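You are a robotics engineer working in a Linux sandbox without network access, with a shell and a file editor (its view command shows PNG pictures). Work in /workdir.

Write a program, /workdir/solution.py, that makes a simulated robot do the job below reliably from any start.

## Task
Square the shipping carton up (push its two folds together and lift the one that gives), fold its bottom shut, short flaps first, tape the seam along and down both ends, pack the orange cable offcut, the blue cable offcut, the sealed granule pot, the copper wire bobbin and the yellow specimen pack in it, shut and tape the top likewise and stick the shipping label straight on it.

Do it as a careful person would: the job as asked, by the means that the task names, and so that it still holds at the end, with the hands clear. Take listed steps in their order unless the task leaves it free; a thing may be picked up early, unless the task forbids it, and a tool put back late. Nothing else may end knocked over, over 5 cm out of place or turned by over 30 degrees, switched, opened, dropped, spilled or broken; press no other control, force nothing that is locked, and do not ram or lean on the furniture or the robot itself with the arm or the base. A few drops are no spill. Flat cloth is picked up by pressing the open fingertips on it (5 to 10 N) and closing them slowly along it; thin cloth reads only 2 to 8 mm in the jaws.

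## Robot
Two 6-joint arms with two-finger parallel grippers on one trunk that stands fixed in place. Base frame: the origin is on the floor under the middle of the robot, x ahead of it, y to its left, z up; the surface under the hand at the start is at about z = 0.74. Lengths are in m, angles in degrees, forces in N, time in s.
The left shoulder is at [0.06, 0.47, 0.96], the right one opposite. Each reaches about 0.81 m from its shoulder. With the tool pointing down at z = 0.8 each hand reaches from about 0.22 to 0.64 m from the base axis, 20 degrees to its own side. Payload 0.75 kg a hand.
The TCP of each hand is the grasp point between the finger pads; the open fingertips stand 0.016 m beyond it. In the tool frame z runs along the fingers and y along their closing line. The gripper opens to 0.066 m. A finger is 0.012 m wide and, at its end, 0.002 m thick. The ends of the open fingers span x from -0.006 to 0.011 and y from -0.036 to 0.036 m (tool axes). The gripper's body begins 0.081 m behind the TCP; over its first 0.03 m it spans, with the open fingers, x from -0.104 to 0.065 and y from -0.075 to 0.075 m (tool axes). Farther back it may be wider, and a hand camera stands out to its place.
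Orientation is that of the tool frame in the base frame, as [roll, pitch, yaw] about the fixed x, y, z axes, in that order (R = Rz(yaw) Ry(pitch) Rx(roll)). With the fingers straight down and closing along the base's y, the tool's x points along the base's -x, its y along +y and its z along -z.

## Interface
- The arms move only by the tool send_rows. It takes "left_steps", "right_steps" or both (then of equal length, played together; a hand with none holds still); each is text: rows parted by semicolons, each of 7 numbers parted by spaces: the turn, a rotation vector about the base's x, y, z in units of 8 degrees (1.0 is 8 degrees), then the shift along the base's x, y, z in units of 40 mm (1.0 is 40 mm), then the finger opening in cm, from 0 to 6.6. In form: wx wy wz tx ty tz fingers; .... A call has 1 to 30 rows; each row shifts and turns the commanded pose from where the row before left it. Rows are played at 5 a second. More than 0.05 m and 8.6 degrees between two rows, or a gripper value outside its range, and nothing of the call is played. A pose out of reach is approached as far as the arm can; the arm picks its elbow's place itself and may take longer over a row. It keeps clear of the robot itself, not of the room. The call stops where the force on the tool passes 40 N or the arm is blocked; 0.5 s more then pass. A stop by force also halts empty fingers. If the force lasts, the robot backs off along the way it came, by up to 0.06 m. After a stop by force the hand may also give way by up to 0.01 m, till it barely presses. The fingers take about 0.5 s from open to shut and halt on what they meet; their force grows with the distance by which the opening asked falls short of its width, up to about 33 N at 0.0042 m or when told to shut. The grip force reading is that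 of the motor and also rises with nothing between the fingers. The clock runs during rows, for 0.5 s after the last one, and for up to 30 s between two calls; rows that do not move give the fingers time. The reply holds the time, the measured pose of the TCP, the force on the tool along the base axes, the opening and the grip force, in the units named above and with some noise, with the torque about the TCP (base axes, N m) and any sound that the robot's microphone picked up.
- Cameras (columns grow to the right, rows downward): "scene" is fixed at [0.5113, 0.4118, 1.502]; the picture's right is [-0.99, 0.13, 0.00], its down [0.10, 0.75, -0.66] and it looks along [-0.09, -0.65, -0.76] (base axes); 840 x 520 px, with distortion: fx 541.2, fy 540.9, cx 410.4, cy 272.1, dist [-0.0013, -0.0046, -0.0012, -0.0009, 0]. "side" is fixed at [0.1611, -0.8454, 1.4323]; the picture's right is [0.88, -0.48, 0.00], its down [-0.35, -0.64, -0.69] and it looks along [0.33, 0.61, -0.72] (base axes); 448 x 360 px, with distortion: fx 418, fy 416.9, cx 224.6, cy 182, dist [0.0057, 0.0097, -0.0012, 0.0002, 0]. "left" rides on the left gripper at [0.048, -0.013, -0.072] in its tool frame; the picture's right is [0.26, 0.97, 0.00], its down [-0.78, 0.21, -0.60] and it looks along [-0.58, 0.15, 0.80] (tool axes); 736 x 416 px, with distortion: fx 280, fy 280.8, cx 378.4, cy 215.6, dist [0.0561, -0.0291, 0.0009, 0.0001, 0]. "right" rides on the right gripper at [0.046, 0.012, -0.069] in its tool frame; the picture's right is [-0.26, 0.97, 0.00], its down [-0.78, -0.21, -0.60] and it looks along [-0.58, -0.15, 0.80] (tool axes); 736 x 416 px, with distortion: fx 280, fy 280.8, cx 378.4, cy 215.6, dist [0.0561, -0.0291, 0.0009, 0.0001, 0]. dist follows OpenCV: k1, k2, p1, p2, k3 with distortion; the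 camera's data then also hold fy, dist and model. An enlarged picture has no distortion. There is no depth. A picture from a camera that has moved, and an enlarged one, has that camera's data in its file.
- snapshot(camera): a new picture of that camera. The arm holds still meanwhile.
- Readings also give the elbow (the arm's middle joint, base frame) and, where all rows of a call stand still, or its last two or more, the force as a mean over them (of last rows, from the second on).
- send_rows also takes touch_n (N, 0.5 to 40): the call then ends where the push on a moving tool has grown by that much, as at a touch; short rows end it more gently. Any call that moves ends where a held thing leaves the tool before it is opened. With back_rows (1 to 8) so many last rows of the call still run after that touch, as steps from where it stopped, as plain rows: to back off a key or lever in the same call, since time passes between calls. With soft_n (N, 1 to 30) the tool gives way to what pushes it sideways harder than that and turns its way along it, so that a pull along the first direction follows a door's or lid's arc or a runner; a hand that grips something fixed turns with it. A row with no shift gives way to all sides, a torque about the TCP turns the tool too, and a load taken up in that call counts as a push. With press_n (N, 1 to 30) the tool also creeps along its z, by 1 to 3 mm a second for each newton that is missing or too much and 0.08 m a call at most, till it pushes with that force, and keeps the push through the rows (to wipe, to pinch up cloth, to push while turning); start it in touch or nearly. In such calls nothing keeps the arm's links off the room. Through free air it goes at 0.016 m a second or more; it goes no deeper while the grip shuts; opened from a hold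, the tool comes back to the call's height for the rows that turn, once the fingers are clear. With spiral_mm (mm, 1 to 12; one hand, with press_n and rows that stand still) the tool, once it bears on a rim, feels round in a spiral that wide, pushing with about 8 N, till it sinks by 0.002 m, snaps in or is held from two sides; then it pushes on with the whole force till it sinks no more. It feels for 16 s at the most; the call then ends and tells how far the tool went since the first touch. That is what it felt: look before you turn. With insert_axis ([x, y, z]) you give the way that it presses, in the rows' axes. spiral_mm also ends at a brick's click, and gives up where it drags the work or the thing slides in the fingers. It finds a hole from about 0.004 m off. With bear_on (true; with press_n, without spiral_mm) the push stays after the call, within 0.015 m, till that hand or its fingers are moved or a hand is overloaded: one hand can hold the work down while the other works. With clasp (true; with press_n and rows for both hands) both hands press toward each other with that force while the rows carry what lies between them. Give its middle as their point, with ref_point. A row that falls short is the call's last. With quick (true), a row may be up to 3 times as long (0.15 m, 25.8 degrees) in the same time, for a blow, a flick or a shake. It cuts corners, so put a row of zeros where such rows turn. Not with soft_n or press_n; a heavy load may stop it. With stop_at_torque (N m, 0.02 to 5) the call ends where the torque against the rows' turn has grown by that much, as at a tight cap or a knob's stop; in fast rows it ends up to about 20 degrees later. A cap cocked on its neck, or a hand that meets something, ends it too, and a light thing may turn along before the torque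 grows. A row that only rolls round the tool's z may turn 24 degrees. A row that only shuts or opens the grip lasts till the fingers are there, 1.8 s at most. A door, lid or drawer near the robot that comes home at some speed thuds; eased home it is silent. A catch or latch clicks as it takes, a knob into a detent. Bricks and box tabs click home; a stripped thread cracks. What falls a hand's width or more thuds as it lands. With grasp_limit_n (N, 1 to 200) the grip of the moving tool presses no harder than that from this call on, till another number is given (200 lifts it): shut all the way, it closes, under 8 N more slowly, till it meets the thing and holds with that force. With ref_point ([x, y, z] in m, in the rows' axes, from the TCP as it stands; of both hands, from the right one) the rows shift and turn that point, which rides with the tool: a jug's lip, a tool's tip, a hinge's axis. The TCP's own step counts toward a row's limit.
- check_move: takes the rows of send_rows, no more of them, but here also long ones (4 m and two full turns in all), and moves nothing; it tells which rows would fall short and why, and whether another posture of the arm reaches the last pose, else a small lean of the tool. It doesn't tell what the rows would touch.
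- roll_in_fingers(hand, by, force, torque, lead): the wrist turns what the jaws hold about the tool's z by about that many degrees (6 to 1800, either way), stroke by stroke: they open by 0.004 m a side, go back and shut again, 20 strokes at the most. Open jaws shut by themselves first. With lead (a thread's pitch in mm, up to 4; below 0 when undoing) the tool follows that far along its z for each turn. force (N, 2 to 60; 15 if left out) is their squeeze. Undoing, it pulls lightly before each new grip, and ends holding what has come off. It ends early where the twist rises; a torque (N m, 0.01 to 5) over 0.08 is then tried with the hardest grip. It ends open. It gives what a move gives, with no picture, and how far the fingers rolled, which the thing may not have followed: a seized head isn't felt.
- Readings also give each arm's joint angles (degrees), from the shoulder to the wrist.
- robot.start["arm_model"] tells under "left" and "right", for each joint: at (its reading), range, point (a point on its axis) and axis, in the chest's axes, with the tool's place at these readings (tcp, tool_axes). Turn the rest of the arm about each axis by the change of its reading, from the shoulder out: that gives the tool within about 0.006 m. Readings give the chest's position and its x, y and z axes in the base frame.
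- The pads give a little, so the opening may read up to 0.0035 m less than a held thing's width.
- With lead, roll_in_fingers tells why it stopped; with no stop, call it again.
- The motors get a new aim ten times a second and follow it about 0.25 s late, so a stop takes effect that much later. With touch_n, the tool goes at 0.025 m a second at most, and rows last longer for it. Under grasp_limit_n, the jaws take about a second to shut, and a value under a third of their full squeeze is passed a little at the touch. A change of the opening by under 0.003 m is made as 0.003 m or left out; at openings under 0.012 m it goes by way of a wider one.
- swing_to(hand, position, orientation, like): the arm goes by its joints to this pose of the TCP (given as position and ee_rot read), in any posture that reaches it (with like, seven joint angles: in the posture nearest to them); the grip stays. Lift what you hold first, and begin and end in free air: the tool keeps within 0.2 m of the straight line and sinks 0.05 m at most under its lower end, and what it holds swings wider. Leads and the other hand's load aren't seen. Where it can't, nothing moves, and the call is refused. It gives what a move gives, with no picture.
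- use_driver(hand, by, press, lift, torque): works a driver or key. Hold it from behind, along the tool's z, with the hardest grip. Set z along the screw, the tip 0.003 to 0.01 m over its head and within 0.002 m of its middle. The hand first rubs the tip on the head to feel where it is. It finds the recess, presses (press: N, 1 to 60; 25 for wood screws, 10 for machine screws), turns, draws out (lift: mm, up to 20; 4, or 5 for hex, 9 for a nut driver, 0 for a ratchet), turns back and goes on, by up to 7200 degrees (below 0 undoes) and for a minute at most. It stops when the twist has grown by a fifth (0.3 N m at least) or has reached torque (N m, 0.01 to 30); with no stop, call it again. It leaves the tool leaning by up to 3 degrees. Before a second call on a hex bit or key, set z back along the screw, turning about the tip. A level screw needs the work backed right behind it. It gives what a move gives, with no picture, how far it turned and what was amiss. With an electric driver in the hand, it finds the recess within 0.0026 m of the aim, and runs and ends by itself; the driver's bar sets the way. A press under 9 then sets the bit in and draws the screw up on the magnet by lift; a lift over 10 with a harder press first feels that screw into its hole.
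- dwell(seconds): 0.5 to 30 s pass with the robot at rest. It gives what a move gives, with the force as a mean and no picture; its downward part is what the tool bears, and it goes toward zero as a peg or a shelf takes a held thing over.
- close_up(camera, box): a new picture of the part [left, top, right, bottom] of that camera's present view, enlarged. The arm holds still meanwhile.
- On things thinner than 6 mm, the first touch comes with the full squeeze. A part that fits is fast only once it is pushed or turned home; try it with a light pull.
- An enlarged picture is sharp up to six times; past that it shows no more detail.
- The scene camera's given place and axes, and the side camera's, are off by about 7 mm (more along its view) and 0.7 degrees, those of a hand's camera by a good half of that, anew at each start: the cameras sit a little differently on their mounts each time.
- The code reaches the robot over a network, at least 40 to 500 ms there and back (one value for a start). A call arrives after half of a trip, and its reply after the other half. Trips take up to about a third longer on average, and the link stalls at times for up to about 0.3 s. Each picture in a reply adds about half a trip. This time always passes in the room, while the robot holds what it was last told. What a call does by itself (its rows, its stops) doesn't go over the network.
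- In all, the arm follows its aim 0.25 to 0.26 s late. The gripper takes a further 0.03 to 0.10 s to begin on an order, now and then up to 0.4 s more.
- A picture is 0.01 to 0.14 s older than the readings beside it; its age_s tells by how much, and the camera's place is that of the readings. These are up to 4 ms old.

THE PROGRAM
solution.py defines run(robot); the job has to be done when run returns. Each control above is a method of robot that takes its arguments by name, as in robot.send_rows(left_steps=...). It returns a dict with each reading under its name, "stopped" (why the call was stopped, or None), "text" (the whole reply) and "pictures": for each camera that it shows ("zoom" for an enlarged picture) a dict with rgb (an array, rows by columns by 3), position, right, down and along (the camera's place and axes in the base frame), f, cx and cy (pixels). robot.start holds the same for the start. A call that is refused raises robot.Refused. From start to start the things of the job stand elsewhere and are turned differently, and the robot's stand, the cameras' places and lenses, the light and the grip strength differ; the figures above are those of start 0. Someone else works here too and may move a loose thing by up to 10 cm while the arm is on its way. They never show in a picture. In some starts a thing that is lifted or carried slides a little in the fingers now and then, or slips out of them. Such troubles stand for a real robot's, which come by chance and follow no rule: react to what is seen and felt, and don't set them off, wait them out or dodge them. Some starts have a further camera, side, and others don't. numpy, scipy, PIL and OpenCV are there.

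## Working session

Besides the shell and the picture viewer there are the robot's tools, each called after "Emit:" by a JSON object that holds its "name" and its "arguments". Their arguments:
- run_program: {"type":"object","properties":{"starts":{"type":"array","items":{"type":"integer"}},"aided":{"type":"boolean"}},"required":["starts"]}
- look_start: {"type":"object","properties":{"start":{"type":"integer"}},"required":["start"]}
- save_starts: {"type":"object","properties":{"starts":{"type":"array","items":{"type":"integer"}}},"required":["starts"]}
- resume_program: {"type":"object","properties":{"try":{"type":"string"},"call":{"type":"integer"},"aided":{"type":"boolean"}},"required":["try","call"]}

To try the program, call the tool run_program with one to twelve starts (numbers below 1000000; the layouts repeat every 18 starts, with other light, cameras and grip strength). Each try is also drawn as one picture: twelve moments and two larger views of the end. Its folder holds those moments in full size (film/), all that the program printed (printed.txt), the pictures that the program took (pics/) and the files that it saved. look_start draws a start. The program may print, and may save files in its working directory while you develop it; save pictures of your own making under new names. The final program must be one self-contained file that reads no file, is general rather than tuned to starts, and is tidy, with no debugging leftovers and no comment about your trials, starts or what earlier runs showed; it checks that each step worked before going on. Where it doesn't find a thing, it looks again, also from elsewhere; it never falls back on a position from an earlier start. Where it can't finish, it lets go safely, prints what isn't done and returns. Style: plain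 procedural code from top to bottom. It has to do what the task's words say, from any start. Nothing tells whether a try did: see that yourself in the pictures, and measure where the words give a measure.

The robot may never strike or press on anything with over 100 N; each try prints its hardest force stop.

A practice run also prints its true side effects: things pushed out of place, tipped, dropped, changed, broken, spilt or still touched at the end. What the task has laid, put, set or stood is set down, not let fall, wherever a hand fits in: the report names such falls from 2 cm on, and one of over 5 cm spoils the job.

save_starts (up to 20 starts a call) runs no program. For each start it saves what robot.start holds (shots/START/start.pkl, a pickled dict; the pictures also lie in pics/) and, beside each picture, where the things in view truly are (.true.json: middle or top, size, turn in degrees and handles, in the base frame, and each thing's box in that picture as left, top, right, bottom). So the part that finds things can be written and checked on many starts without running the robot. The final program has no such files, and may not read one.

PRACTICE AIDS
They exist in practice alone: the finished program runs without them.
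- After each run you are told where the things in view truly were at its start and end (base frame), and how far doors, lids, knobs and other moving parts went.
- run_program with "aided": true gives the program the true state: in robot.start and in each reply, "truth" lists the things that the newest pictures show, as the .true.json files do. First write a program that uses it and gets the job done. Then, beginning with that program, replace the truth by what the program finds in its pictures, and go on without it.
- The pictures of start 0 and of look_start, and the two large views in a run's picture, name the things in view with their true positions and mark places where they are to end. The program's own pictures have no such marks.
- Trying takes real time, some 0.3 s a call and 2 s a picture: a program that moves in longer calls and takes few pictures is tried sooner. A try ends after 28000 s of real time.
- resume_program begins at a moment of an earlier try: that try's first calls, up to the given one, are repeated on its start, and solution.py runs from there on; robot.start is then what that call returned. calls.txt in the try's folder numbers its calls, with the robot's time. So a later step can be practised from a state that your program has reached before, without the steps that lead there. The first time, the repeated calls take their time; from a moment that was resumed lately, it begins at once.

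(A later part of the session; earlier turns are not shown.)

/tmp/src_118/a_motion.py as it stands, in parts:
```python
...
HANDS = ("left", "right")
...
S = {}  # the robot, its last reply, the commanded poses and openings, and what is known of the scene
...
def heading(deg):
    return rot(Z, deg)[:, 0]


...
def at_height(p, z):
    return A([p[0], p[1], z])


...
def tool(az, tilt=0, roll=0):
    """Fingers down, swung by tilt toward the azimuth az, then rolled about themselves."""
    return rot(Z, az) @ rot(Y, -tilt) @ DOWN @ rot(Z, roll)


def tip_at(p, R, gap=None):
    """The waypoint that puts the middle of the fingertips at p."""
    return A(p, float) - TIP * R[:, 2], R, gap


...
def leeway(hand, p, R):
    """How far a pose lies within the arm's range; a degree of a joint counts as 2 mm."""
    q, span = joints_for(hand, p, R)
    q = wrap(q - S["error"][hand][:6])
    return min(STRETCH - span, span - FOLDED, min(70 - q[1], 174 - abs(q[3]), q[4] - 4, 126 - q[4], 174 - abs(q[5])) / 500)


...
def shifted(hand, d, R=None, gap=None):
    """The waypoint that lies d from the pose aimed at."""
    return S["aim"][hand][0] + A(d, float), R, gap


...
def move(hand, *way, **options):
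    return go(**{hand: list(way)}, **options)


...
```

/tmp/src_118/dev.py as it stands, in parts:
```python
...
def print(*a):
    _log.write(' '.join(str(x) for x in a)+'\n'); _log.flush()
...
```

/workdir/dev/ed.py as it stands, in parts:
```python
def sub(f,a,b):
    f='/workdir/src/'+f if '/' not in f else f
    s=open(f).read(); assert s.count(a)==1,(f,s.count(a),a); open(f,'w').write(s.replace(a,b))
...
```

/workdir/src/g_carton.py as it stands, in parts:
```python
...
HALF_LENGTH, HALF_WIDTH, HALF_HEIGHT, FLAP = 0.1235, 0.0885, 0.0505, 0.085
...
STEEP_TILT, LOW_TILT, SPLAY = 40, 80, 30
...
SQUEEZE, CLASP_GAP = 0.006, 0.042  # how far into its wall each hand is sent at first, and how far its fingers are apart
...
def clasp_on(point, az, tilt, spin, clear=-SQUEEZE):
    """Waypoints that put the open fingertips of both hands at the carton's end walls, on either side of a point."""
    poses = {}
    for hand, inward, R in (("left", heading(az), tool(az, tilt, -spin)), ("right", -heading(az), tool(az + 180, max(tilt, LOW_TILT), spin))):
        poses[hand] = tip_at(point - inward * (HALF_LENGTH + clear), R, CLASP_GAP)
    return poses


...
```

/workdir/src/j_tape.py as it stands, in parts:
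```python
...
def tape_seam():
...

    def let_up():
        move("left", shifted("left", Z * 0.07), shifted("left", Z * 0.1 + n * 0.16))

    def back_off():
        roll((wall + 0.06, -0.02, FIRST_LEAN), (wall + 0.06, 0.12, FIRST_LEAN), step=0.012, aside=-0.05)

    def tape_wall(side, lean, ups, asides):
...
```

```bash
cd /workdir; cat src/g_carton.py; cat src/z_run.py; cat dev/s7.py
```

```text
# ---------------------------------------------------------------- the carton

HALF_LENGTH, HALF_WIDTH, HALF_HEIGHT, FLAP = 0.1235, 0.0885, 0.0505, 0.085
MIDDLE = {"lying": TABLE + HALF_WIDTH, "bottom up": TABLE + 0.136, "upright": TABLE + 0.0555}
# S["box"] holds x, y, the azimuth of its length, how far its walls are out of square, and how far its upper flaps are folded in:
# the short ones ahead and behind, the long ones on the left and on the right


def carton_parts(box, stance):
    """The corners of the carton's body and of its flaps."""
    x, y, az, skew = box[:4]
    along, across = X * HALF_LENGTH, heading(90 + skew) * HALF_WIDTH
    parts = [A([a * along + b * across + c * Z * HALF_HEIGHT for a, b, c in product((1, -1), repeat=3)])]
    for up, angles in ((Z, box[4:]), (-Z, [0] * 4 * (stance != "upright"))):
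        for (out, side), angle in zip(((along, across), (-along, across), (across, along), (-across, along)), angles):
            tip = FLAP * (up * cos(angle) - unit(out) * sin(angle))
            parts.append(A([out + up * (HALF_HEIGHT + 0.002 * sin(angle)) + k * tip + j * (side - 0.003 * unit(side)) for k in (0, 1) for j in (1, -1)]))
    return [frame(x, y, az, MIDDLE[stance])(part @ rot(X, 90 * (stance == "lying")).T) for part in parts]


def note_carton(box, stance=None):
    S["box"], S["stance"] = A(box, float), stance or S["stance"]
    body, *flaps = carton_parts(S["box"], S["stance"])
    faces = [body[[0, 1, 2, 3]], body[[4, 5, 6, 7]], body[[0, 1, 4, 5]], body[[2, 3, 6, 7]], *flaps]
    S["clouds"]["carton"] = np.concatenate([np.linspace(np.linspace(a, b, 16), np.linspace(c, d, 16), 16).reshape(-1, 3) for a, b, c, d in faces])
    S["clouds"].pop("flat", None)


def carton_axes():
    """The carton's middle on the floor, its azimuth, and the directions along it and across it."""
    x, y, az = S["box"][:3]
    return A([x, y, 0]), az, heading(az), heading(az + 90)


def best_fit(views, shape, guess, spread):
    """Fit a shape near a guess and, unless its outline agrees well, from other places up to 0.1 m off. None if none agrees."""
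    best = (0.55, None)
    for dx, dy in sorted(product((0, 0.07, -0.07), repeat=2), key=np.linalg.norm):
        x, _, agree = fit(views, shape, guess + np.r_[dx, dy, np.zeros(len(guess) - 2)], spread, (36, 24, 16, 10, 6, 4, 3))
        best = max(best, (agree[:, 0].sum() / max(60, agree[:, 1].sum()), x), key=lambda tried: tried[0])
        if best[0] > 0.75:
            break
    return best[1]


def sees_carton(hands=HANDS, loose=15):
    """Look at the carton and note its pose and how its flaps stand; they may be as many degrees from their noted angles as loose says."""
    def shape(x):
        """Its seeming size is fitted too, since the cameras' distance is not known exactly."""
        middle = at_height(x, MIDDLE[S["stance"]])
        return [("card", [middle + (part - middle) * x[8] for part in carton_parts(x[:8], S["stance"])])]

    spread = [0.03, 0.03, 10, 0.3 if S["stance"] == "upright" else 6, *[loose] * 4, 0.015]
    for turn, slope in ((0, 50), (25, 60), (-25, 40)):
        travel(**{h: vantage(h, S["clouds"]["carton"], {"left": -75, "right": 80}[h] + turn, slope) for h in hands})
        box = best_fit([look(h) for h in hands], shape, np.r_[S["box"], 0.98], spread)
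        if box is not None:
            note_carton(box[:8])
            return True
    return False


def see_carton(hands=HANDS, loose=15):
    """If the carton is not near its noted place, it is sought all over the table."""
    if sees_carton(hands, loose):
        return
    views, grid = [], plan_grid((0.1, 0.75), (-0.7, 0.45), MIDDLE[S["stance"]], 0.006)
    for h in hands:
        travel(**{h: REST[h]})
    for h in hands:
        views += [look_from(h, (0.26, SHOULDER[h][1] * k, 1.13), tool(0)) for k in (0.25, 0.7)]
    rough, _ = best_place(votes_for(views, "card", grid), grid, patch(2 * HALF_LENGTH, 2 * HALF_WIDTH, 0.05), range(-150, 30, 6))
    for az in (rough[2], S["box"][2], S["box"][2] - 35, S["box"][2] + 35):
        note_carton(np.r_[rough[:2], az, S["box"][3:]])
        if sees_carton(hands, loose):
            return
    raise Failed("the carton was not found")


def see_flat():
    for turn, slope in ((0, 62), (25, 50), (-25, 70)):
        views = [look_from("right", *vantage("right", S["clouds"]["flat"], 20 + turn, slope))]
        flat = best_fit(views, flat_shape, S["at"]["flat"], (0.03, 0.03, 10))
        if flat is not None:
            return note("flat", flat)
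    raise Failed("the flat carton was not found")


# ---------------------------------------------------------------- holding it between both hands

STEEP_TILT, LOW_TILT, SPLAY = 40, 80, 30
OFF_MIDDLE = 0.023  # how far from the middle of its walls' height the carton is clasped to be turned over
SQUEEZE, CLASP_GAP = 0.006, 0.042  # how far into its wall each hand is sent at first, and how far its fingers are apart
LIGHT, FIRM = 0.01, 0.018  # how far the two hands together are to stay behind their aims, to slide the carton and to lift it
CLASP_FORCE = 15  # but they push no harder than this


def clasp_on(point, az, tilt, spin, clear=-SQUEEZE):
    """Waypoints that put the open fingertips of both hands at the carton's end walls, on either side of a point."""
    poses = {}
    for hand, inward, R in (("left", heading(az), tool(az, tilt, -spin)), ("right", -heading(az), tool(az + 180, max(tilt, LOW_TILT), spin))):
        poses[hand] = tip_at(point - inward * (HALF_LENGTH + clear), R, CLASP_GAP)
    return poses


def together(poses, **options):
    """Play a list of waypoints for both hands."""
    return go(**{h: [both[h] for both in poses] for h in HANDS}, **options)


def carry(keys, firmness):
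    """Clasp the carton at the first of some poses, each given as for clasp_on, carry it through the others and let go."""
    if travel(**clasp_on(*keys[0], 0.022)):
        raise Failed("the hands could not get to the carton's ends")
    settle(**clasp_on(*keys[0], 0.022))
    squeeze = SQUEEZE
    together([clasp_on(*keys[0])], step=0.005, hold=1)
    legs = [np.linspace(a, b, int(np.abs((b - a) / [0.012, 0.012, 0.012, 3, 4, 6]).max()) + 2)[1:] for a, b in zip(*[[np.r_[key] for key in keys[k:]] for k in (0, 1)])]
    path = np.concatenate([[np.r_[keys[0]]] * 2, *legs])
    for way in np.split(path, [1, 2, 3, *range(5, len(path) - 1, 6)]):
        behind = (lag("right") - lag("left")) @ heading(way[0][3])
        push = S["reply"]["right_contact_force"] @ heading(way[0][3])
        squeeze = np.clip(squeeze + min((firmness - behind) / 2.5, (CLASP_FORCE - push) / 5000), 0.002, firmness)
        for h in HANDS:
            straighten(h)
        if together([clasp_on(k[:3], *k[3:], -squeeze) for k in way]):
            drop = min(fingertips(h)[2] for h in HANDS) - keys[-1][0][2]
            go(**{h: [shifted(h, -Z * drop)] for h in HANDS}, step=0.008)
            break
    apart_by = unit(at_height(fingertips("left") - fingertips("right"), 0)) * (squeeze + 0.025)
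    go(left=[shifted("left", apart_by)], right=[shifted("right", -apart_by)], step=0.006)
    for h in HANDS:
        rebase(h)


# ---------------------------------------------------------------- the job

def square_up():
    for entry in (NARROW, NARROW, WIDE, NARROW, WIDE):
        goal = squaring_place()
        if room_at_folds(goal) < 0.009:
            take_gun()
            put_gun_down(A([S["gun home"][0], S["gun home"][1] - 0.15, 10]))
            goal = squaring_place()
        clear_table(max(0.03, goal[1] + FOLD + 0.14))
        drag_flat(goal)
        if open_flat(entry):
            return
        press_flat()
    raise Failed("the carton would not open")


def turn_bottom_up():
    stand_bottom_up()
    carry_to(work_place())


def pack_all():
    for name in ITEMS:
        pack(name)


def shut_top():
    carry_to(work_place())
    shut_flaps()


def label_carton():
    stick_label()
    check_label()


def clear_hands():
    """Put down what a hand still holds, and take both hands away."""
    if has_gun() and GUN not in S["clouds"]:
        put_gun_down(S["gun home"])
    for hand, name in product(HANDS, on_table()):
        if hand in S["load"] and name not in S["clouds"]:
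            spot = next(free_spots(name, S["at"][name][:2], (-0.45, S["side"] - 0.03))(), S["at"][name])
            set_down(hand, name, spot, S["aim"][hand][1])
    for hand in HANDS:
        travel(**{hand: REST[hand]})


def run(robot):
    begin(robot)
    steps = [("find the things", survey), ("square the carton up", square_up), ("turn it bottom up", turn_bottom_up),
             ("fold its bottom shut", shut_flaps), ("tape its bottom", tape_up), ("stand it upright", stand_upright),
             ("pack the five things", pack_all), ("fold its top shut", shut_top), ("tape its top", tape_up), ("label it", label_carton)]
    for done, (_, step) in enumerate(steps):
        try:
            step()
        except (Failed, robot.Refused) as trouble:
            print("Stopped, since %s. Not done: %s." % (trouble, ", ".join(what for what, _ in steps[done:])))
            break
    else:
        print("The carton is packed, taped and labelled.")
    try:
        clear_hands()
    except robot.Refused as trouble:
        print("The hands could not be taken away: %s" % trouble)
def run(robot):
    begin(_R(robot)); S.update(pickle.load(open('/workdir/dev/st230.pkl','rb')))
    for h in HANDS: restart(h)
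    S['gap']['right']=0
    try:
        move('left',shifted('left',Z*0.07))
        tape_seam(); snap('scene'); put_gun_down(S['gun home']); print('gun',S['at'][GUN],S['gun home']); see_carton(loose=20); print(is_taped())
        tape_up(); print('gun',S['at'][GUN])
        note_carton(S['box']+[0.03,0.2,-35,0,0,0,0,0]); see_carton(loose=20)
    except Exception: print('CRASH',traceback.format_exc()[-700:])
    clear_hands()
```

```bash
cd /workdir; cat src/a_motion.py; sed -n 1,236p src/h_square.py | grep -n "def \|carry(" 
```

```text
import re
from itertools import islice, product

import cv2
import numpy as np
from scipy.spatial import cKDTree
from scipy.spatial.transform import Rotation

A = np.array
X, Y, Z = np.eye(3)
DOWN = np.diag([-1.0, 1.0, -1.0])
TABLE = 0.74
HANDS = ("left", "right")
SHOULDER = {"left": A([0.06, 0.47, 0.96]), "right": A([0.06, -0.47, 0.96])}
UPPER_ARM, UPPER_ARM_OFFSET, FOREARM, WRIST = 0.3058, 11.22, 0.300, 0.1997
FOLDED, STRETCH = 0.16, 0.598
FRICTION_BAND = A([0.22, 0.82, 0.48, 0.26, 0.28, 0.26])
TIP = 0.016
OPEN = 0.066

S = {}  # the robot, its last reply, the commanded poses and openings, and what is known of the scene


class Failed(Exception):
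    """A step could not be done."""


# ---------------------------------------------------------------- geometry

def unit(v):
    return A(v, float) / np.linalg.norm(v)


def rot(axis, deg):
    return Rotation.from_rotvec(unit(axis) * np.radians(deg)).as_matrix()


def turned(degs):
    return Rotation.from_rotvec(np.radians(degs)).as_matrix()


def heading(deg):
    return rot(Z, deg)[:, 0]


def azimuth(v):
    return np.degrees(np.arctan2(v[1], v[0]))


def wrap(deg, period=360):
    return (deg + period / 2) % period - period / 2


def sin(deg):
    return np.sin(np.radians(deg))


def cos(deg):
    return np.cos(np.radians(deg))


def at_height(p, z):
    return A([p[0], p[1], z])


def turn_between(R1, R2):
    return np.degrees(Rotation.from_matrix(R2 @ R1.T).as_rotvec())


def tool(az, tilt=0, roll=0):
    """Fingers down, swung by tilt toward the azimuth az, then rolled about themselves."""
    return rot(Z, az) @ rot(Y, -tilt) @ DOWN @ rot(Z, roll)


def tip_at(p, R, gap=None):
    """The waypoint that puts the middle of the fingertips at p."""
    return A(p, float) - TIP * R[:, 2], R, gap


def joints_for(hand, p, R):
    """The six joint angles for a TCP pose, and the distance from shoulder to wrist."""
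    d = A(p) - WRIST * R[:, 2] - SHOULDER[hand]
    span = np.linalg.norm(d)
    s = min(span, UPPER_ARM + FOREARM - 1e-6)
    rise = np.degrees(np.arctan2(d[2], np.hypot(d[0], d[1])))
    up = rise + np.degrees(np.arccos(np.clip((UPPER_ARM ** 2 + s * s - FOREARM ** 2) / (2 * UPPER_ARM * s), -1, 1)))
    pitch = -np.degrees(np.arctan2(s * sin(rise) - UPPER_ARM * sin(up), s * cos(rise) - UPPER_ARM * cos(up)))
    q1, q2 = azimuth(d), 90 - up - UPPER_ARM_OFFSET
    wrist = (rot(Z, q1) @ rot(Y, pitch)).T @ R @ tool(0, 90).T
    return A([q1, q2, pitch - q2 + 90, *Rotation.from_matrix(wrist).as_euler("XYX", degrees=True)]), span


def pose_for(hand, q):
    """The TCP pose at six joint angles."""
    fore = rot(Z, q[0]) @ rot(Y, q[1] + q[2] - 90)
    R = fore @ Rotation.from_euler("XYX", q[3:], degrees=True).as_matrix() @ tool(0, 90)
    upper = rot(Z, q[0]) @ rot(Y, q[1] + UPPER_ARM_OFFSET) @ Z
    return SHOULDER[hand] + UPPER_ARM * upper + FOREARM * fore[:, 0] + WRIST * R[:, 2], R


def leeway(hand, p, R):
    """How far a pose lies within the arm's range; a degree of a joint counts as 2 mm."""
    q, span = joints_for(hand, p, R)
    q = wrap(q - S["error"][hand][:6])
    return min(STRETCH - span, span - FOLDED, min(70 - q[1], 174 - abs(q[3]), q[4] - 4, 126 - q[4], 174 - abs(q[5])) / 500)


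def reaches(hand, p, R):
    return leeway(hand, p, R) > 0.015


# ---------------------------------------------------------------- motion

def bent(hand, p, R, joints, shift):
    """A TCP pose after each joint has turned on a little and the arm's foot has shifted."""
    q = joints_for(hand, p, R)[0]
    (p0, R0), (p1, R1) = pose_for(hand, q), pose_for(hand, q + joints)
    return p + p1 - p0 + shift, R1 @ R0.T @ R


def reading(hand):
    reply = S["reply"]
    return A(reply[hand + "_position"]), Rotation.from_euler("xyz", reply[hand + "_ee_rot"], degrees=True).as_matrix()


def pose(hand):
    """The true TCP pose: the reading, put right by the arm's calibration."""
    return bent(hand, *reading(hand), S["error"][hand][:6], S["error"][hand][6:9])


def fingertips(hand):
    p, R = pose(hand)
    return p + TIP * R[:, 2]


def opening(hand):
    return S["reply"][hand + "_finger_gap"]


def lag(hand):
    """Where the tool is, from where it is aimed."""
    return pose(hand)[0] - S["aim"][hand][0]


def shifted(hand, d, R=None, gap=None):
    """The waypoint that lies d from the pose aimed at."""
    return S["aim"][hand][0] + A(d, float), R, gap


def lead(hand, before, p, R, slack):
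    """The command that brings the tool to (p, R): friction keeps each joint behind its command, so it is led by that much."""
    q = joints_for(hand, p, R)[0]
    band = FRICTION_BAND * [1, np.linalg.norm((p - WRIST * R[:, 2] - SHOULDER[hand])[:2]) / 0.35, 1, 1, 1, 1]
    slack = np.clip(slack + 8 * wrap(q - joints_for(hand, *before)[0]), -band, band)
    return bent(hand, p, R, slack - S["error"][hand][:6], -S["error"][hand][6:9]), slack


def restart(hand):
    """After a stop the robot takes the measured pose for its command."""
    S["aim"][hand], S["command"][hand], S["slack"][hand], S["bias"][hand] = pose(hand), reading(hand), np.zeros(6), (np.zeros(3), np.eye(3))


def rebase(hand):
    """In free air the tool is where it reads: go on from there. Half of a shift is put down to drift of the command."""
    S["aim"][hand] = pose(hand)
    (p, R), (q, Q) = lead(hand, pose(hand), *pose(hand), S["slack"][hand])[0], S["command"][hand]
    S["command"][hand], S["bias"][hand] = ((p + q) / 2, Q), ((q - p) / 2, R.T @ Q)


def straighten(hand):
    """Turn the command on by as much as the tool's orientation stays behind its aim."""
    shift, turn = S["bias"][hand]
    S["bias"][hand] = shift, turn @ pose(hand)[1].T @ S["aim"][hand][1]


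def unstretched(hand, p, R):
    """A command that leaves the elbow bent, since a straight one may go over to the wrong side."""
    d = p - WRIST * R[:, 2] - SHOULDER[hand]
    return p - unit(d) * max(0, np.linalg.norm(d) - STRETCH - 0.003), R


def in_steps(ways, step, turn, hold):
    """Cut waypoints (position, orientation, opening; None keeps one) into steps of one row each."""
    steps = {h: [(*S["aim"][h], S["gap"][h])] for h in ways}
    for i in range(max(map(len, ways.values()))):
        legs = {}
        for h, way in ways.items():
            now, point = steps[h][-1], [*way[min(i, len(way) - 1)], None, None]
            p, R, gap = [now[k] if point[k] is None else point[k] for k in range(3)]
            legs[h] = now, A(p) - now[0], turn_between(now[1], R), gap
        n = max(1, *(int(np.ceil(max(np.linalg.norm(d) / step, np.linalg.norm(w) / turn) - 1e-6)) for _, d, w, _ in legs.values()))
        for h, (now, d, w, gap) in legs.items():
            steps[h] += [(now[0] + d * k / n, turned(w * k / n) @ now[1], gap) for k in range(1, n + 1)]
    return {h: way[1:] + way[-1:] * hold for h, way in steps.items()}


def rows_for(hand, steps):
    """The rows for these steps, and the aim, command, slack and opening after each."""
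    aim, command, slack = S["aim"][hand], S["command"][hand], S["slack"][hand]
    rows, states = [], []
    for p, R, gap in steps:
        led, slack = lead(hand, aim, p, R, slack)
        wanted = unstretched(hand, led[0] + S["bias"][hand][0], led[1] @ S["bias"][hand][1])
        d, w = wanted[0] - command[0], turn_between(command[1], wanted[1])
        d, w = d / max(1, np.linalg.norm(d) / 0.049), w / max(1, np.linalg.norm(w) / 8.5)
        aim, command = (p, R), (command[0] + d, turned(w) @ command[1])
        rows.append(A([*(w / 8), *(d / 0.04), min(6.6, gap * 100)]))
        states.append((aim, command, slack, gap))
    return rows, states


def go(step=0.04, turn=8, hold=0, left=None, right=None, **options):
    """Play waypoints for one hand or both. Gives None, or why the move ended early."""
    steps = in_steps({h: way for h, way in zip(HANDS, (left, right)) if way}, step, turn, hold)
    for first in range(0, len(next(iter(steps.values()))), 30):
        plan = {h: rows_for(h, steps[h][first:first + 30]) for h in steps}
        text = {h + "_steps": ";".join(" ".join("%.5f" % v for v in row) for row in plan[h][0]) for h in plan}
        reply = S["reply"] = S["robot"].send_rows(**text, **options)
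        S["heard"] += " ".join(re.findall(r"heard: (.*)", reply["text"]))
        short = re.search(r"(left|right) hand out of reach[^\n]*", reply["text"])
        why = reply["stopped"] or (short and short.group(0))
        row = why and re.search(r"row (\d+)", why)
        for h, (rows, states) in plan.items():
            last = min(int(row.group(1)), len(rows)) - 1 if row else -1
            S["aim"][h], S["command"][h], S["slack"][h], S["gap"][h] = states[last]
            if why and "row's line" in why:
                way = rows[last][3:6] / max(1e-9, np.linalg.norm(rows[last][3:6]))
                for key, now in (("aim", pose(h)[0]), ("command", reading(h)[0]), ("bias", 0)):
                    p, R = S[key][h]
                    S[key][h] = p + way * ((now - p) @ way), R
            elif reply["stopped"] or (short and short.group(1) == h):
                restart(h)
        if why:
            return why
    return None


def move(hand, *way, **options):
    return go(**{hand: list(way)}, **options)


def grip(hand, gap, hold=3, **options):
    return move(hand, (None, None, gap), hold=hold, **options)


def wait(seconds):
    S["reply"] = S["robot"].dwell(seconds=seconds)


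def touch(hand, d, force=8):
    """Move by d until the fingers meet something; true if they did. The joints' friction is taken up first, lest it pass for a touch."""
    end = shifted(hand, d)
    return bool(move(hand, shifted(hand, unit(d) * 0.006), step=0.003) or move(hand, end, step=0.004, touch_n=force))


def settle(within=0.003, **goals):
    """In free air, bring one hand or both exactly to a waypoint."""
    for _ in range(3):
        for h in goals:
            rebase(h)
        off = {h: [goal] for h, goal in goals.items() if np.linalg.norm(goal[0] - pose(h)[0]) > within
               or (len(goal) > 1 and np.linalg.norm(turn_between(pose(h)[1], goal[1])) > 1.5)}
        if not off or go(step=0.01, turn=3, **off):
            return


def arc(hand, start, p, R, gap=None):
    """Waypoints through free air: the wrist joints turn evenly while the TCP goes in a straight line."""
    error, way = S["error"][hand][:6], []
    q0, q1 = [wrap(joints_for(hand, *end)[0] - error) + error for end in (start[:2], (p, R))]
    for k in np.linspace(0, 1, int(max(np.abs(q1 - q0).max() / 8, np.linalg.norm(p - start[0]) / 0.04)) + 2)[1:]:
        by_joints, facing = pose_for(hand, q0 + (q1 - q0) * k)
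        straight = start[0] + (A(p) - start[0]) * k
        way.append((straight if leeway(hand, straight, facing) > 0 else by_joints, facing, gap))
    return way


def begin(robot):
    S.update({key: {} for key in ("aim", "command", "slack", "bias", "gap", "error", "grey", "fingers", "eye", "at", "clouds", "load")})
    S.update(robot=robot, reply=robot.start, heard="", packed=[])
    for hand in HANDS:
        S["error"][hand], S["gap"][hand] = np.zeros(15), opening(hand)
        restart(hand)
12:def knife(p, az, tilt, gap, finger=1):
18:def at_folds(flat, z, entry=NARROW):
24:def room_at_folds(flat):
28:def pushing(flat, z=TABLE + 0.007):
33:def tube_of(flat):
38:def squaring_place():
42:    def worth(flat):
54:def drag_plan(flat, goal):
70:def drag_flat(goal):
87:def press_flat():
96:def open_flat(entry):
109:    def swing(w):
112:    def lifting(w, gap=entry[0]):
115:    def on_top(first, last, depth):
142:def work_place():
148:def standing_place(y, keys):
152:    def worth(place):
160:def stand_bottom_up():
164:    def standing(place):
170:        carry([(point, az, 90, 90), *((at_height(point, FLIP_HEIGHT), az, 90, spin) for spin in (90, 180)), *standing(place)], FIRM)
179:def flap_grips(box, splay, gap, lift=0):
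190:def carry_to(place):
208:def slide_to(place, within=0.022):
213:        carry([(at_height(at, MIDDLE[S["stance"]]), at[2], STEEP_TILT, 0) for at in (S["box"], place)], LIGHT)
218:def stand_upright():
220:    def turning(place):
229:        carry(turning(before), FIRM)
```

```bash
cd /workdir; sed -n 150,236p src/h_square.py; cat src/k_pack.py; cat src/f_items.py
```

```text
    cloud = obstacles("carton", *ITEMS)

    def worth(place):
        body = filled(carton_parts(np.r_[place, np.zeros(5)], "upright")[0], 0.03)
        hands = margin([pair for key in keys(place) for pair in clasp_on(*key, 0.015).items()], cloud)
        return min(hands, apart(body, cloud), place[0] - S["edge"] - 0.06, 0.025) - 0.05 * np.linalg.norm(place[:2] - [work_place()[0], y])

    return max((A([x, y + dy, -90]) for x in np.arange(0.3, 0.4, 0.015) for dy in np.arange(-0.08, 0.11, 0.02)), key=worth)


def stand_bottom_up():
    """Clasp the lying carton and turn its bottom flaps up."""
    rise = LYING_CLASP - MIDDLE["lying"]

    def standing(place):
        return [(at_height(place, z) + X * rise, -90, 90, 180) for z in (FLIP_HEIGHT, MIDDLE["bottom up"] + OFF_MIDDLE - 0.002)]

    for _ in range(3):
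        (centre, az, e, n), lying = carton_axes(), S["box"]
        place, point = standing_place(-0.17, standing), at_height(centre, LYING_CLASP) - e * rise * sin(lying[3]) - n * OFF_MIDDLE
        carry([(point, az, 90, 90), *((at_height(point, FLIP_HEIGHT), az, 90, spin) for spin in (90, 180)), *standing(place)], FIRM)
        note_carton(np.r_[place, lying[3], 0, 0, 0, 0], "bottom up")
        if sees_carton(loose=3):
            return
        note_carton(lying, "lying")
        see_carton(loose=2)
    raise Failed("the carton could not be stood on its top flaps")


def flap_grips(box, splay, gap, lift=0):
    """Waypoints that put both hands' fingers astride the upper short flaps, with these bent outward by splay."""
    grips = {}
    for hand, side in (("left", -1), ("right", 1)):
        out = side * heading(box[2] + box[3])
        hinge = at_height(box, carton_top() - 0.006 + lift) + side * heading(box[2]) * (HALF_LENGTH - 0.002)
        R = max((tool(azimuth(-out), SPLAY, roll) for roll in (90, -90)), key=lambda R: -R[0, 0])
        grips[hand] = tip_at(hinge + 0.06 * (Z * cos(splay[hand]) + out * sin(splay[hand])), R, gap)
    return grips


def carry_to(place):
    """Lift the standing carton by its short flaps and set it down at another place, with its walls square."""
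    for _ in range(4):
        box, goal, splayed = S["box"][:4], np.r_[place, 0], {h: SPLAY for h in HANDS}
        now = {"left": -S["box"][5], "right": -S["box"][4]}
        travel(**flap_grips(box, now, OPEN, 0.05))
        settle(**flap_grips(box, now, OPEN, 0.05))
        together([flap_grips(box, now, OPEN), flap_grips(box, splayed, 0.04), flap_grips(box, splayed, 0)], step=0.008, hold=4)
        way = [flap_grips(box + (goal - box) * k, splayed, 0, 0.02) for k in np.linspace(0, 1, 9)]
        together([*way, flap_grips(goal, splayed, 0, -0.001)], step=0.008, turn=3, hold=1)
        together([flap_grips(goal, splayed, 0.06)] * 3 + [flap_grips(goal, splayed, 0.06, 0.06)], step=0.015)
        note_carton(np.r_[goal, -SPLAY / 2, -SPLAY / 2, S["box"][6:]])
        see_carton(loose=10)
        if np.linalg.norm((S["box"][:4] - goal) * [1, 1, 0.003, 0.004]) < 0.022:
            return
    raise Failed("the carton could not be put in place")


def slide_to(place, within=0.022):
    """Clasp the standing carton by its end walls and slide it to another place."""
    for _ in range(4):
        if np.linalg.norm((S["box"][:3] - place) * [1, 1, 0.003]) < within:
            return
        carry([(at_height(at, MIDDLE[S["stance"]]), at[2], STEEP_TILT, 0) for at in (S["box"], place)], LIGHT)
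        note_carton(np.r_[place, S["box"][3:]])
        see_carton(loose=3)


def stand_upright():
    """Slide the carton round until it stands squarely before the robot, clasp it and turn its taped bottom down."""
    def turning(place):
        high, start, end = [at_height(place, z) for z in (FLIP_HEIGHT - 0.01, MIDDLE["bottom up"] - OFF_MIDDLE, MIDDLE["upright"] + OFF_MIDDLE - 0.002)]
        return [(start, place[2], LOW_TILT, 180), (high, place[2], 90, 180), (high, place[2], 90, 0), (end, place[2], LOW_TILT, 0)]

    for _ in range(3):
        place = standing_place(-0.22, turning)
        clear_table(place[1] + 0.31)
        slide_to(place)
        before = S["box"]
        carry(turning(before), FIRM)
        note_carton(np.r_[before[:3], np.zeros(5)], "upright")
        if sees_carton(loose=5) and is_taped_below():
            return
        note_carton(before, "bottom up")
        if not (sees_carton(loose=3) and is_taped()):
            break
    raise Failed("the carton could not be stood on its taped bottom")


# ---------------------------------------------------------------- packing

FLOOR = TABLE + 0.006
# where each item goes: along the carton, across it and above its floor, and the hand's tilt and lean;
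# the two tall ones stand on each other in the middle, clear of the short flaps
PACKING = {ORANGE: (-0.024, 0.047, 0, 0, 23), BLUE: (-0.024, -0.047, 0, 0, -23), POT: (0.002, 0, -0.003, 0, 0),
           BOBBIN: (0.002, 0, 0.037, 0, 0), PACK: (-0.071, 0, 0, -13, 0)}


def way_in(name, aside):
    """Waypoints over the carton, just above its flaps, between them, and with the held item in its place; the hand enters in the middle."""
    centre, az, e, n = carton_axes()
    along, across, up, tilt, lean = PACKING[name]
    entering, placing = tool(az, 1.5 * tilt), rot(e, lean) @ tool(az, tilt)
    p = holding_at(name, centre + e * along + n * aside, entering, FLOOR)
    end = holding_at(name, centre + e * along + n * across, placing, FLOOR + up)
    return (p + Z * 0.21, entering), (p + Z * (0.135 + up / 2), entering), (p + Z * (0.055 + up / 3), entering), (end + Z * 0.014, placing)


def put_in(name):
    """Lower the item that the right hand holds into the carton and let go; true if it got there."""
    for aside in (0, -0.006, 0.006, -0.012, 0.012):
        travel(right=way_in(name, aside)[0])
        if not has("right", name):
            break
        see_carton(["left"], 5)
        over, above, between, low = way_in(name, aside)
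        move("right", over, above, step=0.015)
        settle(right=above)
        for point in (between, low):
            move("right", point, step=0.008, turn=3)
            if pose("right")[0][2] > point[0][2] + 0.009:
                break
        else:
            touch("right", -Z * 0.015, 12)
            there = has("right", name)
            let_go("right", item_gap(name), Z * 0.045)
            move("right", above, over, step=0.02)
            return there
        move("right", between, over, step=0.02)
    return False


def fell_in(name):
    """Look for an item that has slipped out of the fingers, on the table and then in the carton; true if it lies in there."""
    centre, az, _, _ = carton_axes()
    floor = frame(*S["box"][:3])(plan_grid((-0.11, 0.11), (-0.075, 0.075), 0.03, 0.003))
    let_go("right", OPEN, Z * 0.02)
    if finds(name) and apart([at_height(S["at"][name], TABLE + 0.03)], floor.reshape(-1, 3)) > 0.015:
        return False
    S["clouds"].pop(name, None)
    travel(left=REST["left"])
    for slope in (82, 70):
        if (votes_for([look_from("right", *vantage("right", around(centre, 0.09), az, slope))], ITEMS[name][0], floor) > 0).sum() > 20:
            return True
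    raise Failed("the %s was not found" % name)


def pack(name):
    """The left hand passes an item to the right one, which reaches into the carton. One that will not go in is gripped anew."""
    tilts = [PACKING[name][3]]
    for _ in range(8):
        R = next(holds("right", name, S["at"][name], obstacles(name), tilts), None)
        if R is None:
            travel(right=REST["right"])
            hand_over(name, "left", "right", tilts)
            continue
        travel(left=REST["left"])
        if take("right", name, R):
            if put_in(name) or (not has("right", name) and fell_in(name)):
                return S["packed"].append(name)
            if "right" in S["load"]:
                set_down("right", name, S["at"][name], R)
    raise Failed("the %s could not be packed" % name)


# ---------------------------------------------------------------- moving the items

TIPS_ABOVE_FOOT = {ORANGE: 0.003, BLUE: 0.003, POT: 0.018, BOBBIN: 0.012, PACK: 0.009}
ANY_TILT = range(-40, 41, 10)


def item_gap(name):
    return min(OPEN, ITEMS[name][2] + 0.016)


def hold_on(name, place, R):
    """The TCP pose that holds an item at its place with this orientation."""
    tips = TIPS_ABOVE_FOOT[name] + item_gap(name) / 2 * abs(R[2, 1]) + 0.008 * abs(R[2, 0])
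    middle = at_height(place, TABLE + max(tips + 0.008, ITEMS[name][3] / 2))
    return tip_at(middle + R[:, 2] * (TABLE + tips - middle[2]) / R[2, 2], R)[:2]


def usable(hand, name, p, R, cloud):
    return reaches(hand, p, R) and reaches(hand, p - 0.07 * R[:, 2], R) and room(p, R, item_gap(name), cloud) > 0.005


def holds(hand, name, place, cloud, tilts=ANY_TILT):
    """The orientations in which a hand can take an item at a place, the most upright first."""
    _, length, width, _ = ITEMS[name]
    out = azimuth(at_height(place, 0) - SHOULDER[hand])
    azimuths = out + np.arange(0, 360, 20) if length == width else (place[2], place[2] + 180)
    leans = (0, -10, 10, -20, 20) if "cable" in name else (0, -8, 8) if name == PACK else (0,)
    ways = sorted(product(azimuths, tilts, leans), key=lambda w: abs(w[1]) + 1.5 * abs(w[2]) + abs(wrap(w[0] - out)) / 20)
    for az, tilt, lean in ways:
        R = rot(heading(az), lean) @ tool(az, tilt)
        if usable(hand, name, *hold_on(name, place, R), cloud):
            yield R


def plan_move(hand, name, spots):
    """An orientation to take an item in, and the first of the spots (x, y, azimuth) where it can be set down from that hold."""
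    place, cloud = S["at"][name], obstacles(name)
    for R in islice(holds(hand, name, place, cloud), 30):
        for spot in spots():
            if usable(hand, name, *hold_on(name, spot, rot(Z, spot[2] - place[2]) @ R), cloud):
                return R, spot
    return None, None


def has(hand, name):
    return abs(opening(hand) - ITEMS[name][2] + 0.002) < 0.008


def let_go(hand, gap=OPEN, away=None):
    """Open the fingers and draw them back, or some other way."""
    S["load"].pop(hand, None)
    grip(hand, gap)
    move(hand, shifted(hand, -0.05 * S["aim"][hand][1][:, 2] + 0.02 * Z if away is None else away), step=0.02)


def take(hand, name, R):
    """Look at an item once more, grip it and lift it a little; true if it is in the fingers."""
    was = S["at"][name]
    eye = raised(hand, at_height(was, TABLE + 0.02) - 0.13 * R[:, 2] + 0.04 * R[:, 0], R, 0.89)
    if not seek(name, [look_from(hand, *eye)], was):
        search(name)
    now = S["at"][name]
    now[2] = was[2] if name in (POT, BOBBIN) else was[2] + wrap(now[2] - was[2], 180)
    p, R = hold_on(name, now, rot(Z, now[2] - was[2]) @ R)
    above = p - 0.045 * R[:, 2]
    if np.linalg.norm((now - was) * [1, 1, 0.001]) > 0.012 or travel(**{hand: (above, R, item_gap(name))}):
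        return False
    settle(**{hand: (above, R)})
    touch(hand, p - above, 12)
    if pose(hand)[0][2] < p[2] + 0.008:
        grip(hand, 0)
        p, R = pose(hand)
        if has(hand, name) and not move(hand, shifted(hand, Z * 0.03), step=0.012) and has(hand, name):
            S["load"][hand] = (S["clouds"].pop(name) - p) @ R
            S["held"] = (at_height(now, TABLE + ITEMS[name][3] / 2) - p) @ R
            return True
    let_go(hand, item_gap(name))
    return False


def holding_at(name, spot, R, floor):
    """The TCP position at which the held item stands on a spot."""
    return at_height(spot, floor + ITEMS[name][3] / 2) - R @ S["held"]


def set_down(hand, name, spot, R):
    """Carry the item that the hand holds to a spot on the table and set it down there; true if it got there."""
    p = holding_at(name, spot, R, TABLE)
    if not travel(**{hand: (p + Z * 0.03, R)}) and has(hand, name):
        settle(**{hand: (p + Z * 0.03, R)})
        touch(hand, -Z * 0.033, 12)
    there = has(hand, name) and np.linalg.norm(pose(hand)[0] - p) < 0.018
    if has(hand, name) and not there:
        touch(hand, -Z * 0.25, 12)
    let_go(hand, item_gap(name))
    note(name, spot)
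    return there


def move_item(hand, name, spots):
    """Move an item to one of the spots. False if this hand finds no way to."""
    for _ in range(7):
        R, spot = plan_move(hand, name, spots)
        if R is None and make_room(hand, name):
            continue
        if R is None:
            return False
        turn = spot[2] - S["at"][name][2]
        if take(hand, name, R):
            if set_down(hand, name, spot, rot(Z, turn) @ R):
                return True
            search(name)
    raise Failed("the %s could not be moved" % name)


def make_room(hand, name):
    """Move away an item that lies on or against the named one. False if there is none that this hand can move."""
    for other in on_table():
        spots = free_spots(other, S["at"][other][:2], (-0.1, S["side"] - 0.03))
        if other != name and apart(S["clouds"][other], S["clouds"][name]) < 0.015 and plan_move(hand, other, spots)[0] is not None:
            return move_item(hand, other, spots)
    return False


def free_spots(name, wanted, y_range, also=lambda spot: True):
    """A function that lists the free places on the table for an item, nearest to the wanted one first."""
    def spots():
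        tree, az = cKDTree(obstacles(name)[:, :2]), S["at"][name][2]
        grid = plan_grid((S["edge"] + 0.03, 0.6), y_range, 0, 0.02).reshape(-1, 3)[:, :2]
        found, foot = 0, filled(item_corners(name) * [1, 1, 0], 0.02)
        for x, y in grid[np.argsort(np.linalg.norm(grid - wanted, axis=1))]:
            for turn in (0, 30, -30, 60, -60, 90, -90, 120, -120, 150, -150, 180):
                points = frame(x, y, az + turn)(foot)[:, :2]
                inside = (points.min(0) > (S["edge"] + 0.025, y_range[0])).all() and points[:, 1].max() < y_range[1]
                if inside and tree.query(points)[0].min() > 0.032 and also((x, y, az + turn)):
                    yield A([x, y, az + turn])
                    found += 1
            if found > 60:
                return
    return spots


def press_on(hand, name, gap, points):
    """The most upright orientation in which a hand's fingertips can press on a thing at all these points, or None."""
    cloud = obstacles(name)
    for tilt, turn in product(range(0, 56, 5), (0, -15, -30, 15)):
        R = tool(azimuth(points[0] - SHOULDER[hand]) + turn, tilt)
        if margin([(hand, tip_at(p, R, gap)) for p in points], cloud) > 0.01:
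            return R
    return None


def give(hand, p):
    """How far a hand's command has to lie below a surface at p for each newton of push."""
    return 0.005 * np.linalg.norm((p - SHOULDER[hand])[:2]) ** 2


def draw_near(hand, name):
    """Draw an item that a hand cannot grip toward its shoulder, under the fingertips."""
    top = at_height(S["at"][name], TABLE + ITEMS[name][3] + 0.004)
    ways = [0.07 * heading(azimuth(SHOULDER[hand] - top) + turn) for turn in (0, 20, -20, 40, -40, 70, -70)]
    way = max(ways, key=lambda d: min(0.02, *(apart(S["clouds"][name] + k * d, obstacles(name)) for k in (0.5, 1))))
    R = press_on(hand, name, 0.015, [top, top + way])
    if R is None or travel(**{hand: tip_at(top + Z * 0.025, R, 0.015)}):
        raise Failed("the %s is out of reach" % name)
    settle(**{hand: tip_at(top + Z * 0.025, R)})
    move(hand, *(tip_at(p - Z * 4 * give(hand, p), R) for p in (top, top + way)), step=0.006)
    move(hand, shifted(hand, Z * 0.06), step=0.02)
    note(name, S["at"][name] + way)


def hand_over(name, giver, taker, tilts=ANY_TILT):
    """Put an item where both hands reach it."""
    for _ in range(3):
        cloud = obstacles(name)
        spots = free_spots(name, (0.3, 0), (-0.1, 0.2), lambda spot: any(R is not None for R in holds(taker, name, spot, cloud, tilts)))
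        if move_item(giver, name, spots):
            return travel(**{giver: REST[giver]})
        draw_near(giver, name)
    raise Failed("the %s is out of reach" % name)


def on_table():
    return [name for name in ITEMS if name not in S["packed"]]


def check_items():
    """See whether the items still lie where they did."""
    views = [look_from("left", (0.27, y, 1.12), tool(0)) for y in (0.1, 0.24)]
    for name in [name for name in on_table() if not seek(name, views, S["at"][name])]:
        if not seek(name, [look_from("left", *vantage("left", around(S["at"][name], 0.1), slope=65))], S["at"][name]):
            search(name)


def clear_table(y_from):
    """Put the items that lie to the right of y_from, where the carton will be handled, farther left."""
    for _ in range(4):
        check_items()
        in_the_way = sorted((name for name in on_table() if (S["clouds"][name][:, :2] < (0.58, y_from)).all(1).any()), key=lambda name: -S["at"][name][1])
        if not in_the_way:
            return
        for name in in_the_way:
            if not move_item("left", name, free_spots(name, (0.38, 0.3), (y_from + 0.02, S["side"] - 0.03))):
                travel(left=REST["left"])
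                hand_over(name, "right", "left")
    raise Failed("there is no room for the carton")
```

```bash
cd /workdir; cat > /tmp/e1.py <<'EOF'
exec(open('dev/ed.py').read())
sub('src/j_tape.py','''    def let_up():
        move("left", shifted("left", Z * 0.07), shifted("left", Z * 0.1 + n * 0.16))
''','''    def let_up(rise=0.07):
        move("left", shifted("left", Z * rise), shifted("left", Z * (rise + 0.03) + n * 0.16))
''')
sub('src/j_tape.py','''        back_off()
        return let_up()
''','''        back_off()
        return let_up(0.07 + FLAP)
''')
sub('src/g_carton.py','''    """Waypoints that put the open fingertips of both hands at the carton's end walls, on either side of a point."""
    poses = {}
    for hand, inward, R in (("left", heading(az), tool(az, tilt, -spin)), ("right", -heading(az), tool(az + 180, max(tilt, LOW_TILT), spin))):
        poses[hand] = tip_at(point - inward * (HALF_LENGTH + clear), R, CLASP_GAP)
    return poses
''','''    """Waypoints that put the open fingertips of both hands at the carton's end walls, on either side of a point.

    The right hand lies low, as far as it can reach that way."""
    out = heading(az) * (HALF_LENGTH + clear)
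    right = [tip_at(point + out, tool(az + 180, t, spin), CLASP_GAP) for t in np.arange(max(tilt, LOW_TILT), tilt - 1, -2)]
    return {"left": tip_at(point - out, tool(az, tilt, -spin), CLASP_GAP), "right": max(right, key=lambda way: min(0.002, leeway("right", *way[:2])))}
''')
EOF
python /tmp/e1.py; cat src/[a-z]_*.py > /tmp/m.py; cat > /tmp/t1.py <<'EOF'
exec(open('/tmp/m.py').read())
S['error']={h:np.zeros(15) for h in HANDS}
for pl in [(0.426,-0.098,-45),(0.37,-0.17,-47),(0.354,-0.149,-47),(0.40,-0.15,-40),(0.45,-0.1,-35),(0.42,-0.2,-47),(0.34,-0.22,-90),(0.33,-0.17,-70)]:
  for z in (0.7955,0.876):
    o=[]
    for clear in (0.022,-0.006):
        c=clasp_on(at_height(pl,z),pl[2],40,0,clear)
        o.append((round(np.degrees(np.arccos(-c['right'][1][2,2]))),round(leeway('right',*c['right'][:2]),3),round(leeway('left',*c['left'][:2]),3)))
    print(pl,z,o)
EOF
python /tmp/t1.py; sed -n 140,150p src/h_square.py; cat src/d_room.py
```

```text
(0.426, -0.098, -45) 0.7955 [(42, np.float64(0.003), np.float64(0.019)), (48, np.float64(0.005), np.float64(0.02))]
(0.426, -0.098, -45) 0.876 [(40, np.float64(0.0), np.float64(0.032)), (52, np.float64(0.002), np.float64(0.035))]
(0.37, -0.17, -47) 0.7955 [(74, np.float64(0.004), np.float64(0.033)), (80, np.float64(0.004), np.float64(0.035))]
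(0.37, -0.17, -47) 0.876 [(80, np.float64(0.017), np.float64(0.048)), (80, np.float64(0.024), np.float64(0.051))]
(0.354, -0.149, -47) 0.7955 [(80, np.float64(0.002), np.float64(0.032)), (80, np.float64(0.008), np.float64(0.032))]
(0.354, -0.149, -47) 0.876 [(80, np.float64(0.023), np.float64(0.045)), (80, np.float64(0.03), np.float64(0.047))]
(0.4, -0.15, -40) 0.7955 [(50, np.float64(0.003), np.float64(0.042)), (56, np.float64(0.005), np.float64(0.044))]
(0.4, -0.15, -40) 0.876 [(52, np.float64(0.003), np.float64(0.056)), (68, np.float64(0.003), np.float64(0.059))]
(0.45, -0.1, -35) 0.7955 [(40, np.float64(-0.058), np.float64(0.039)), (40, np.float64(-0.042), np.float64(0.04))]
(0.45, -0.1, -35) 0.876 [(40, np.float64(-0.063), np.float64(0.052)), (40, np.float64(-0.047), np.float64(0.054))]
(0.42, -0.2, -47) 0.7955 [(56, np.float64(0.005), np.float64(0.035)), (64, np.float64(0.003), np.float64(0.041))]
(0.42, -0.2, -47) 0.876 [(68, np.float64(0.002), np.float64(0.052)), (78, np.float64(0.004), np.float64(0.058))]
(0.34, -0.22, -90) 0.7955 [(80, np.float64(0.004), np.float64(0.049)), (78, np.float64(0.004), np.float64(0.045))]
(0.34, -0.22, -90) 0.876 [(80, np.float64(0.026), np.float64(0.064)), (80, np.float64(0.025), np.float64(0.06))]
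(0.33, -0.17, -70) 0.7955 [(80, np.float64(0.032), np.float64(-0.0)), (80, np.float64(0.03), np.float64(0.006))]
(0.33, -0.17, -70) 0.876 [(80, np.float64(0.048), np.float64(0.022)), (80, np.float64(0.047), np.float64(0.028))]
# ---------------------------------------------------------------- turning it over and moving it

def work_place():
    """Where the carton is folded and taped. It is turned away from a near leaflet, the more so when it stands low."""
    near = np.clip((0.6 - S["at"].get("leaflet", [1])[0]) / 0.1, 0, 1.1) * (1 if S["stance"] == "upright" else 0.62)
    return A([np.clip(S["edge"] + 0.115, 0.35, 0.385), -0.17, -47]) - near * A([0.032, 0.038, 13])


def standing_place(y, keys):
    """A place near y for the carton to stand squarely before the robot, with room for the hands at the clasps that keys gives for it."""
    cloud = obstacles("carton", *ITEMS)


# ---------------------------------------------------------------- room to move

# the boxes that hold the gripper's rail, its cameras and the wrist, in the tool frame
BODY = A([[(-0.028, -0.075, -0.125), (0.028, 0.075, -0.07)], [(-0.104, -0.035, -0.14), (0.065, 0.035, -0.078)],
          [(-0.05, -0.05, -0.26), (0.05, 0.05, -0.12)]])
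BODY_CORNERS = np.concatenate([block(*box.T) for box in BODY])
PLATFORM = block((0.14, PLATFORM_FRONT), (-0.6, 0.6), (TABLE, PLATFORM_TOP))
REST = {"left": (A([0.27, 0.3, 1.08]), tool(0), OPEN), "right": (A([0.27, -0.55, 1.08]), tool(0), OPEN)}


def obstacles(*without):
    """Points on all known things but the named ones."""
    return np.concatenate([cloud for name, cloud in S["clouds"].items() if name not in without])


def apart(points, cloud):
    return cKDTree(cloud).query(points)[0].min()


def room(p, R, gap, cloud):
    """How far the hand at this pose is from a cloud of points, and its body from the table."""
    q = (cloud[np.abs(cloud - p + 0.1 * R[:, 2]).max(1) < 0.22] - p) @ R
    back = np.clip((TIP - q[:, 2]) / 0.075, 0, 1)
    fingers = np.max([np.abs(q[:, 0] - 0.002) - 0.009 - 0.006 * back, np.abs(q[:, 1]) - gap / 2 - 0.003 - 0.033 * back, np.abs(q[:, 2] + 0.03) - 0.046], 0)
    body = np.maximum(BODY[:, :1] - q, q - BODY[:, 1:]).max(2)
    return min(fingers.min(initial=0.1), body.min(initial=0.1), p[2] + (BODY_CORNERS @ R[2]).min() - TABLE)


def margin(poses, cloud):
    """The least leeway and room of some (hand, waypoint) pairs."""
    return min(min(leeway(h, p, R), room(p, R, gap, cloud) + 0.005) for h, (p, R, gap) in poses)


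def raised(hand, p, R, z):
    """The point above p at height z, drawn toward the shoulder until the arm reaches it."""
    p = at_height(p, max(z, p[2]))
    for _ in range(12):
        p = p + at_height(SHOULDER[hand] - p, 0) * 0.03 * (joints_for(hand, p, R)[1] > STRETCH - 0.012)
    return p, R


def route(hand, p, R, gap=None):
    """Waypoints to a pose that keep the hand and its load clear of all known things, with no more of a detour than need be."""
    ends, cloud, load = [S["aim"][hand], (A(p), R)], obstacles(), S["load"].get(hand)
    tree = load is not None and cKDTree(cloud)

    def clear(q, Q):
        return min(room(q, Q, S["gap"][hand] if gap is None else gap, cloud), tree.query(q + load @ Q.T)[0].min() if tree else 1)

    def lack(q, Q, _):
        """How much room and leeway a waypoint lacks. Near its ends a way may pass as closely as they lie."""
        wanted = min(0.025, *(close + 0.15 * np.linalg.norm(np.r_[q - e, turn_between(Q, E) / 500]) for (e, E), close in zip(ends, at_ends)))
        return max(0, wanted - clear(q, Q)), max(0, least_leeway - leeway(hand, q, Q))

    at_ends, least_leeway = [clear(*end) - 0.003 for end in ends], min(0.006, *(leeway(hand, *end) - 0.003 for end in ends))
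    low, high = sorted(e[2] for e, _ in ends)
    levels, best = [low + rise for rise in (0.06, 0.12, 0.2) if low + rise < high] + [high + rise for rise in (0, 0.04, 0.08, 0.13, 0.19, 0.26)], (9, None)
    for level, back in [(None, 0), *product(levels, (0, 0.07))]:
        backed = [(e - back * E[:, 2] * reaches(hand, e - back * E[:, 2], E), E) for e, E in ends]
        stops = ends if level is None else [ends[0], backed[0], *(raised(hand, *end, level) for end in backed), backed[1], ends[1]]
        way = [point for a, b in zip(stops, stops[1:]) if a[1] is not b[1] or b is ends[1] or np.any(a[0] != b[0]) for point in arc(hand, a, *b, gap)]
        worst = np.max([lack(*point) for point in way], 0).sum()
        if worst == 0:
            return way
        best = min(best, (worst + len(way) / 5000, way), key=lambda tried: tried[0])
    return best[1]


def travel(left=None, right=None):
    """Take one hand or both through free air to a waypoint, if need be by way of their rest. Gives None, or why they did not get there."""
    goals = {h: point for h, point in zip(HANDS, (left, right)) if point}
    for by_rest in (False, False, True):
        if by_rest:
            go(**{h: route(h, *REST[h][:2]) for h in goals})
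        why = go(**{h: route(h, *point) for h, point in goals.items()})
        if not why or "out of reach" not in why:
            break
    if not why:
        for h in goals:
            rebase(h)
    return why


def vantage(hand, points, az=None, slope=55):
    """A free waypoint from which the hand's camera has these points in sight, looking about toward az and down by slope."""
    points = points[::len(points) // 60 + 1]
    target, eye, cloud, ways = (points.min(0) + points.max(0)) / 2, S["eye"][hand], obstacles(), []
    az = azimuth(target - SHOULDER[hand]) if az is None else az
    for turn, steeper, aside in product(range(-45, 46, 15), (-20, -10, 0, 10, 20), (2, 10, 18)):
        R, sight = tool(az + turn, 54 - slope - steeper + aside), heading(az + turn) * cos(slope + steeper) - Z * sin(slope + steeper)
        for distance in (0.22, 0.28, 0.34, 0.4, 0.46, 0.52, 0.58):
            view = dict(eye, given=(target - distance * sight, R @ eye["given"][1]))
            pixels = project(view, points)[None]
            worth = 2 * in_frame(view, pixels).mean() + in_sight(view, pixels).mean() - abs(turn) / 300 - abs(steeper) / 200 - 0.6 * distance
            ways.append((worth, view["given"][0] - R @ eye["given"][0], R))
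    for _, p, R in sorted(ways, key=lambda way: -way[0]):
        if p[0] > 0.2 and p[2] > 0.86 and reaches(hand, p, R) and room(p, R, OPEN, cloud) > 0.03:
            return p, R, OPEN
    return REST[hand]


def around(place, size):
    """Points on the table around a place."""
    return plan_grid(place[0] + A([-size, size]), place[1] + A([-size, size]), TABLE + 0.02, size / 3).reshape(-1, 3)


def look_from(hand, p, R, gap=OPEN):
    travel(**{hand: (A(p), R, gap)})
    return look(hand)
```

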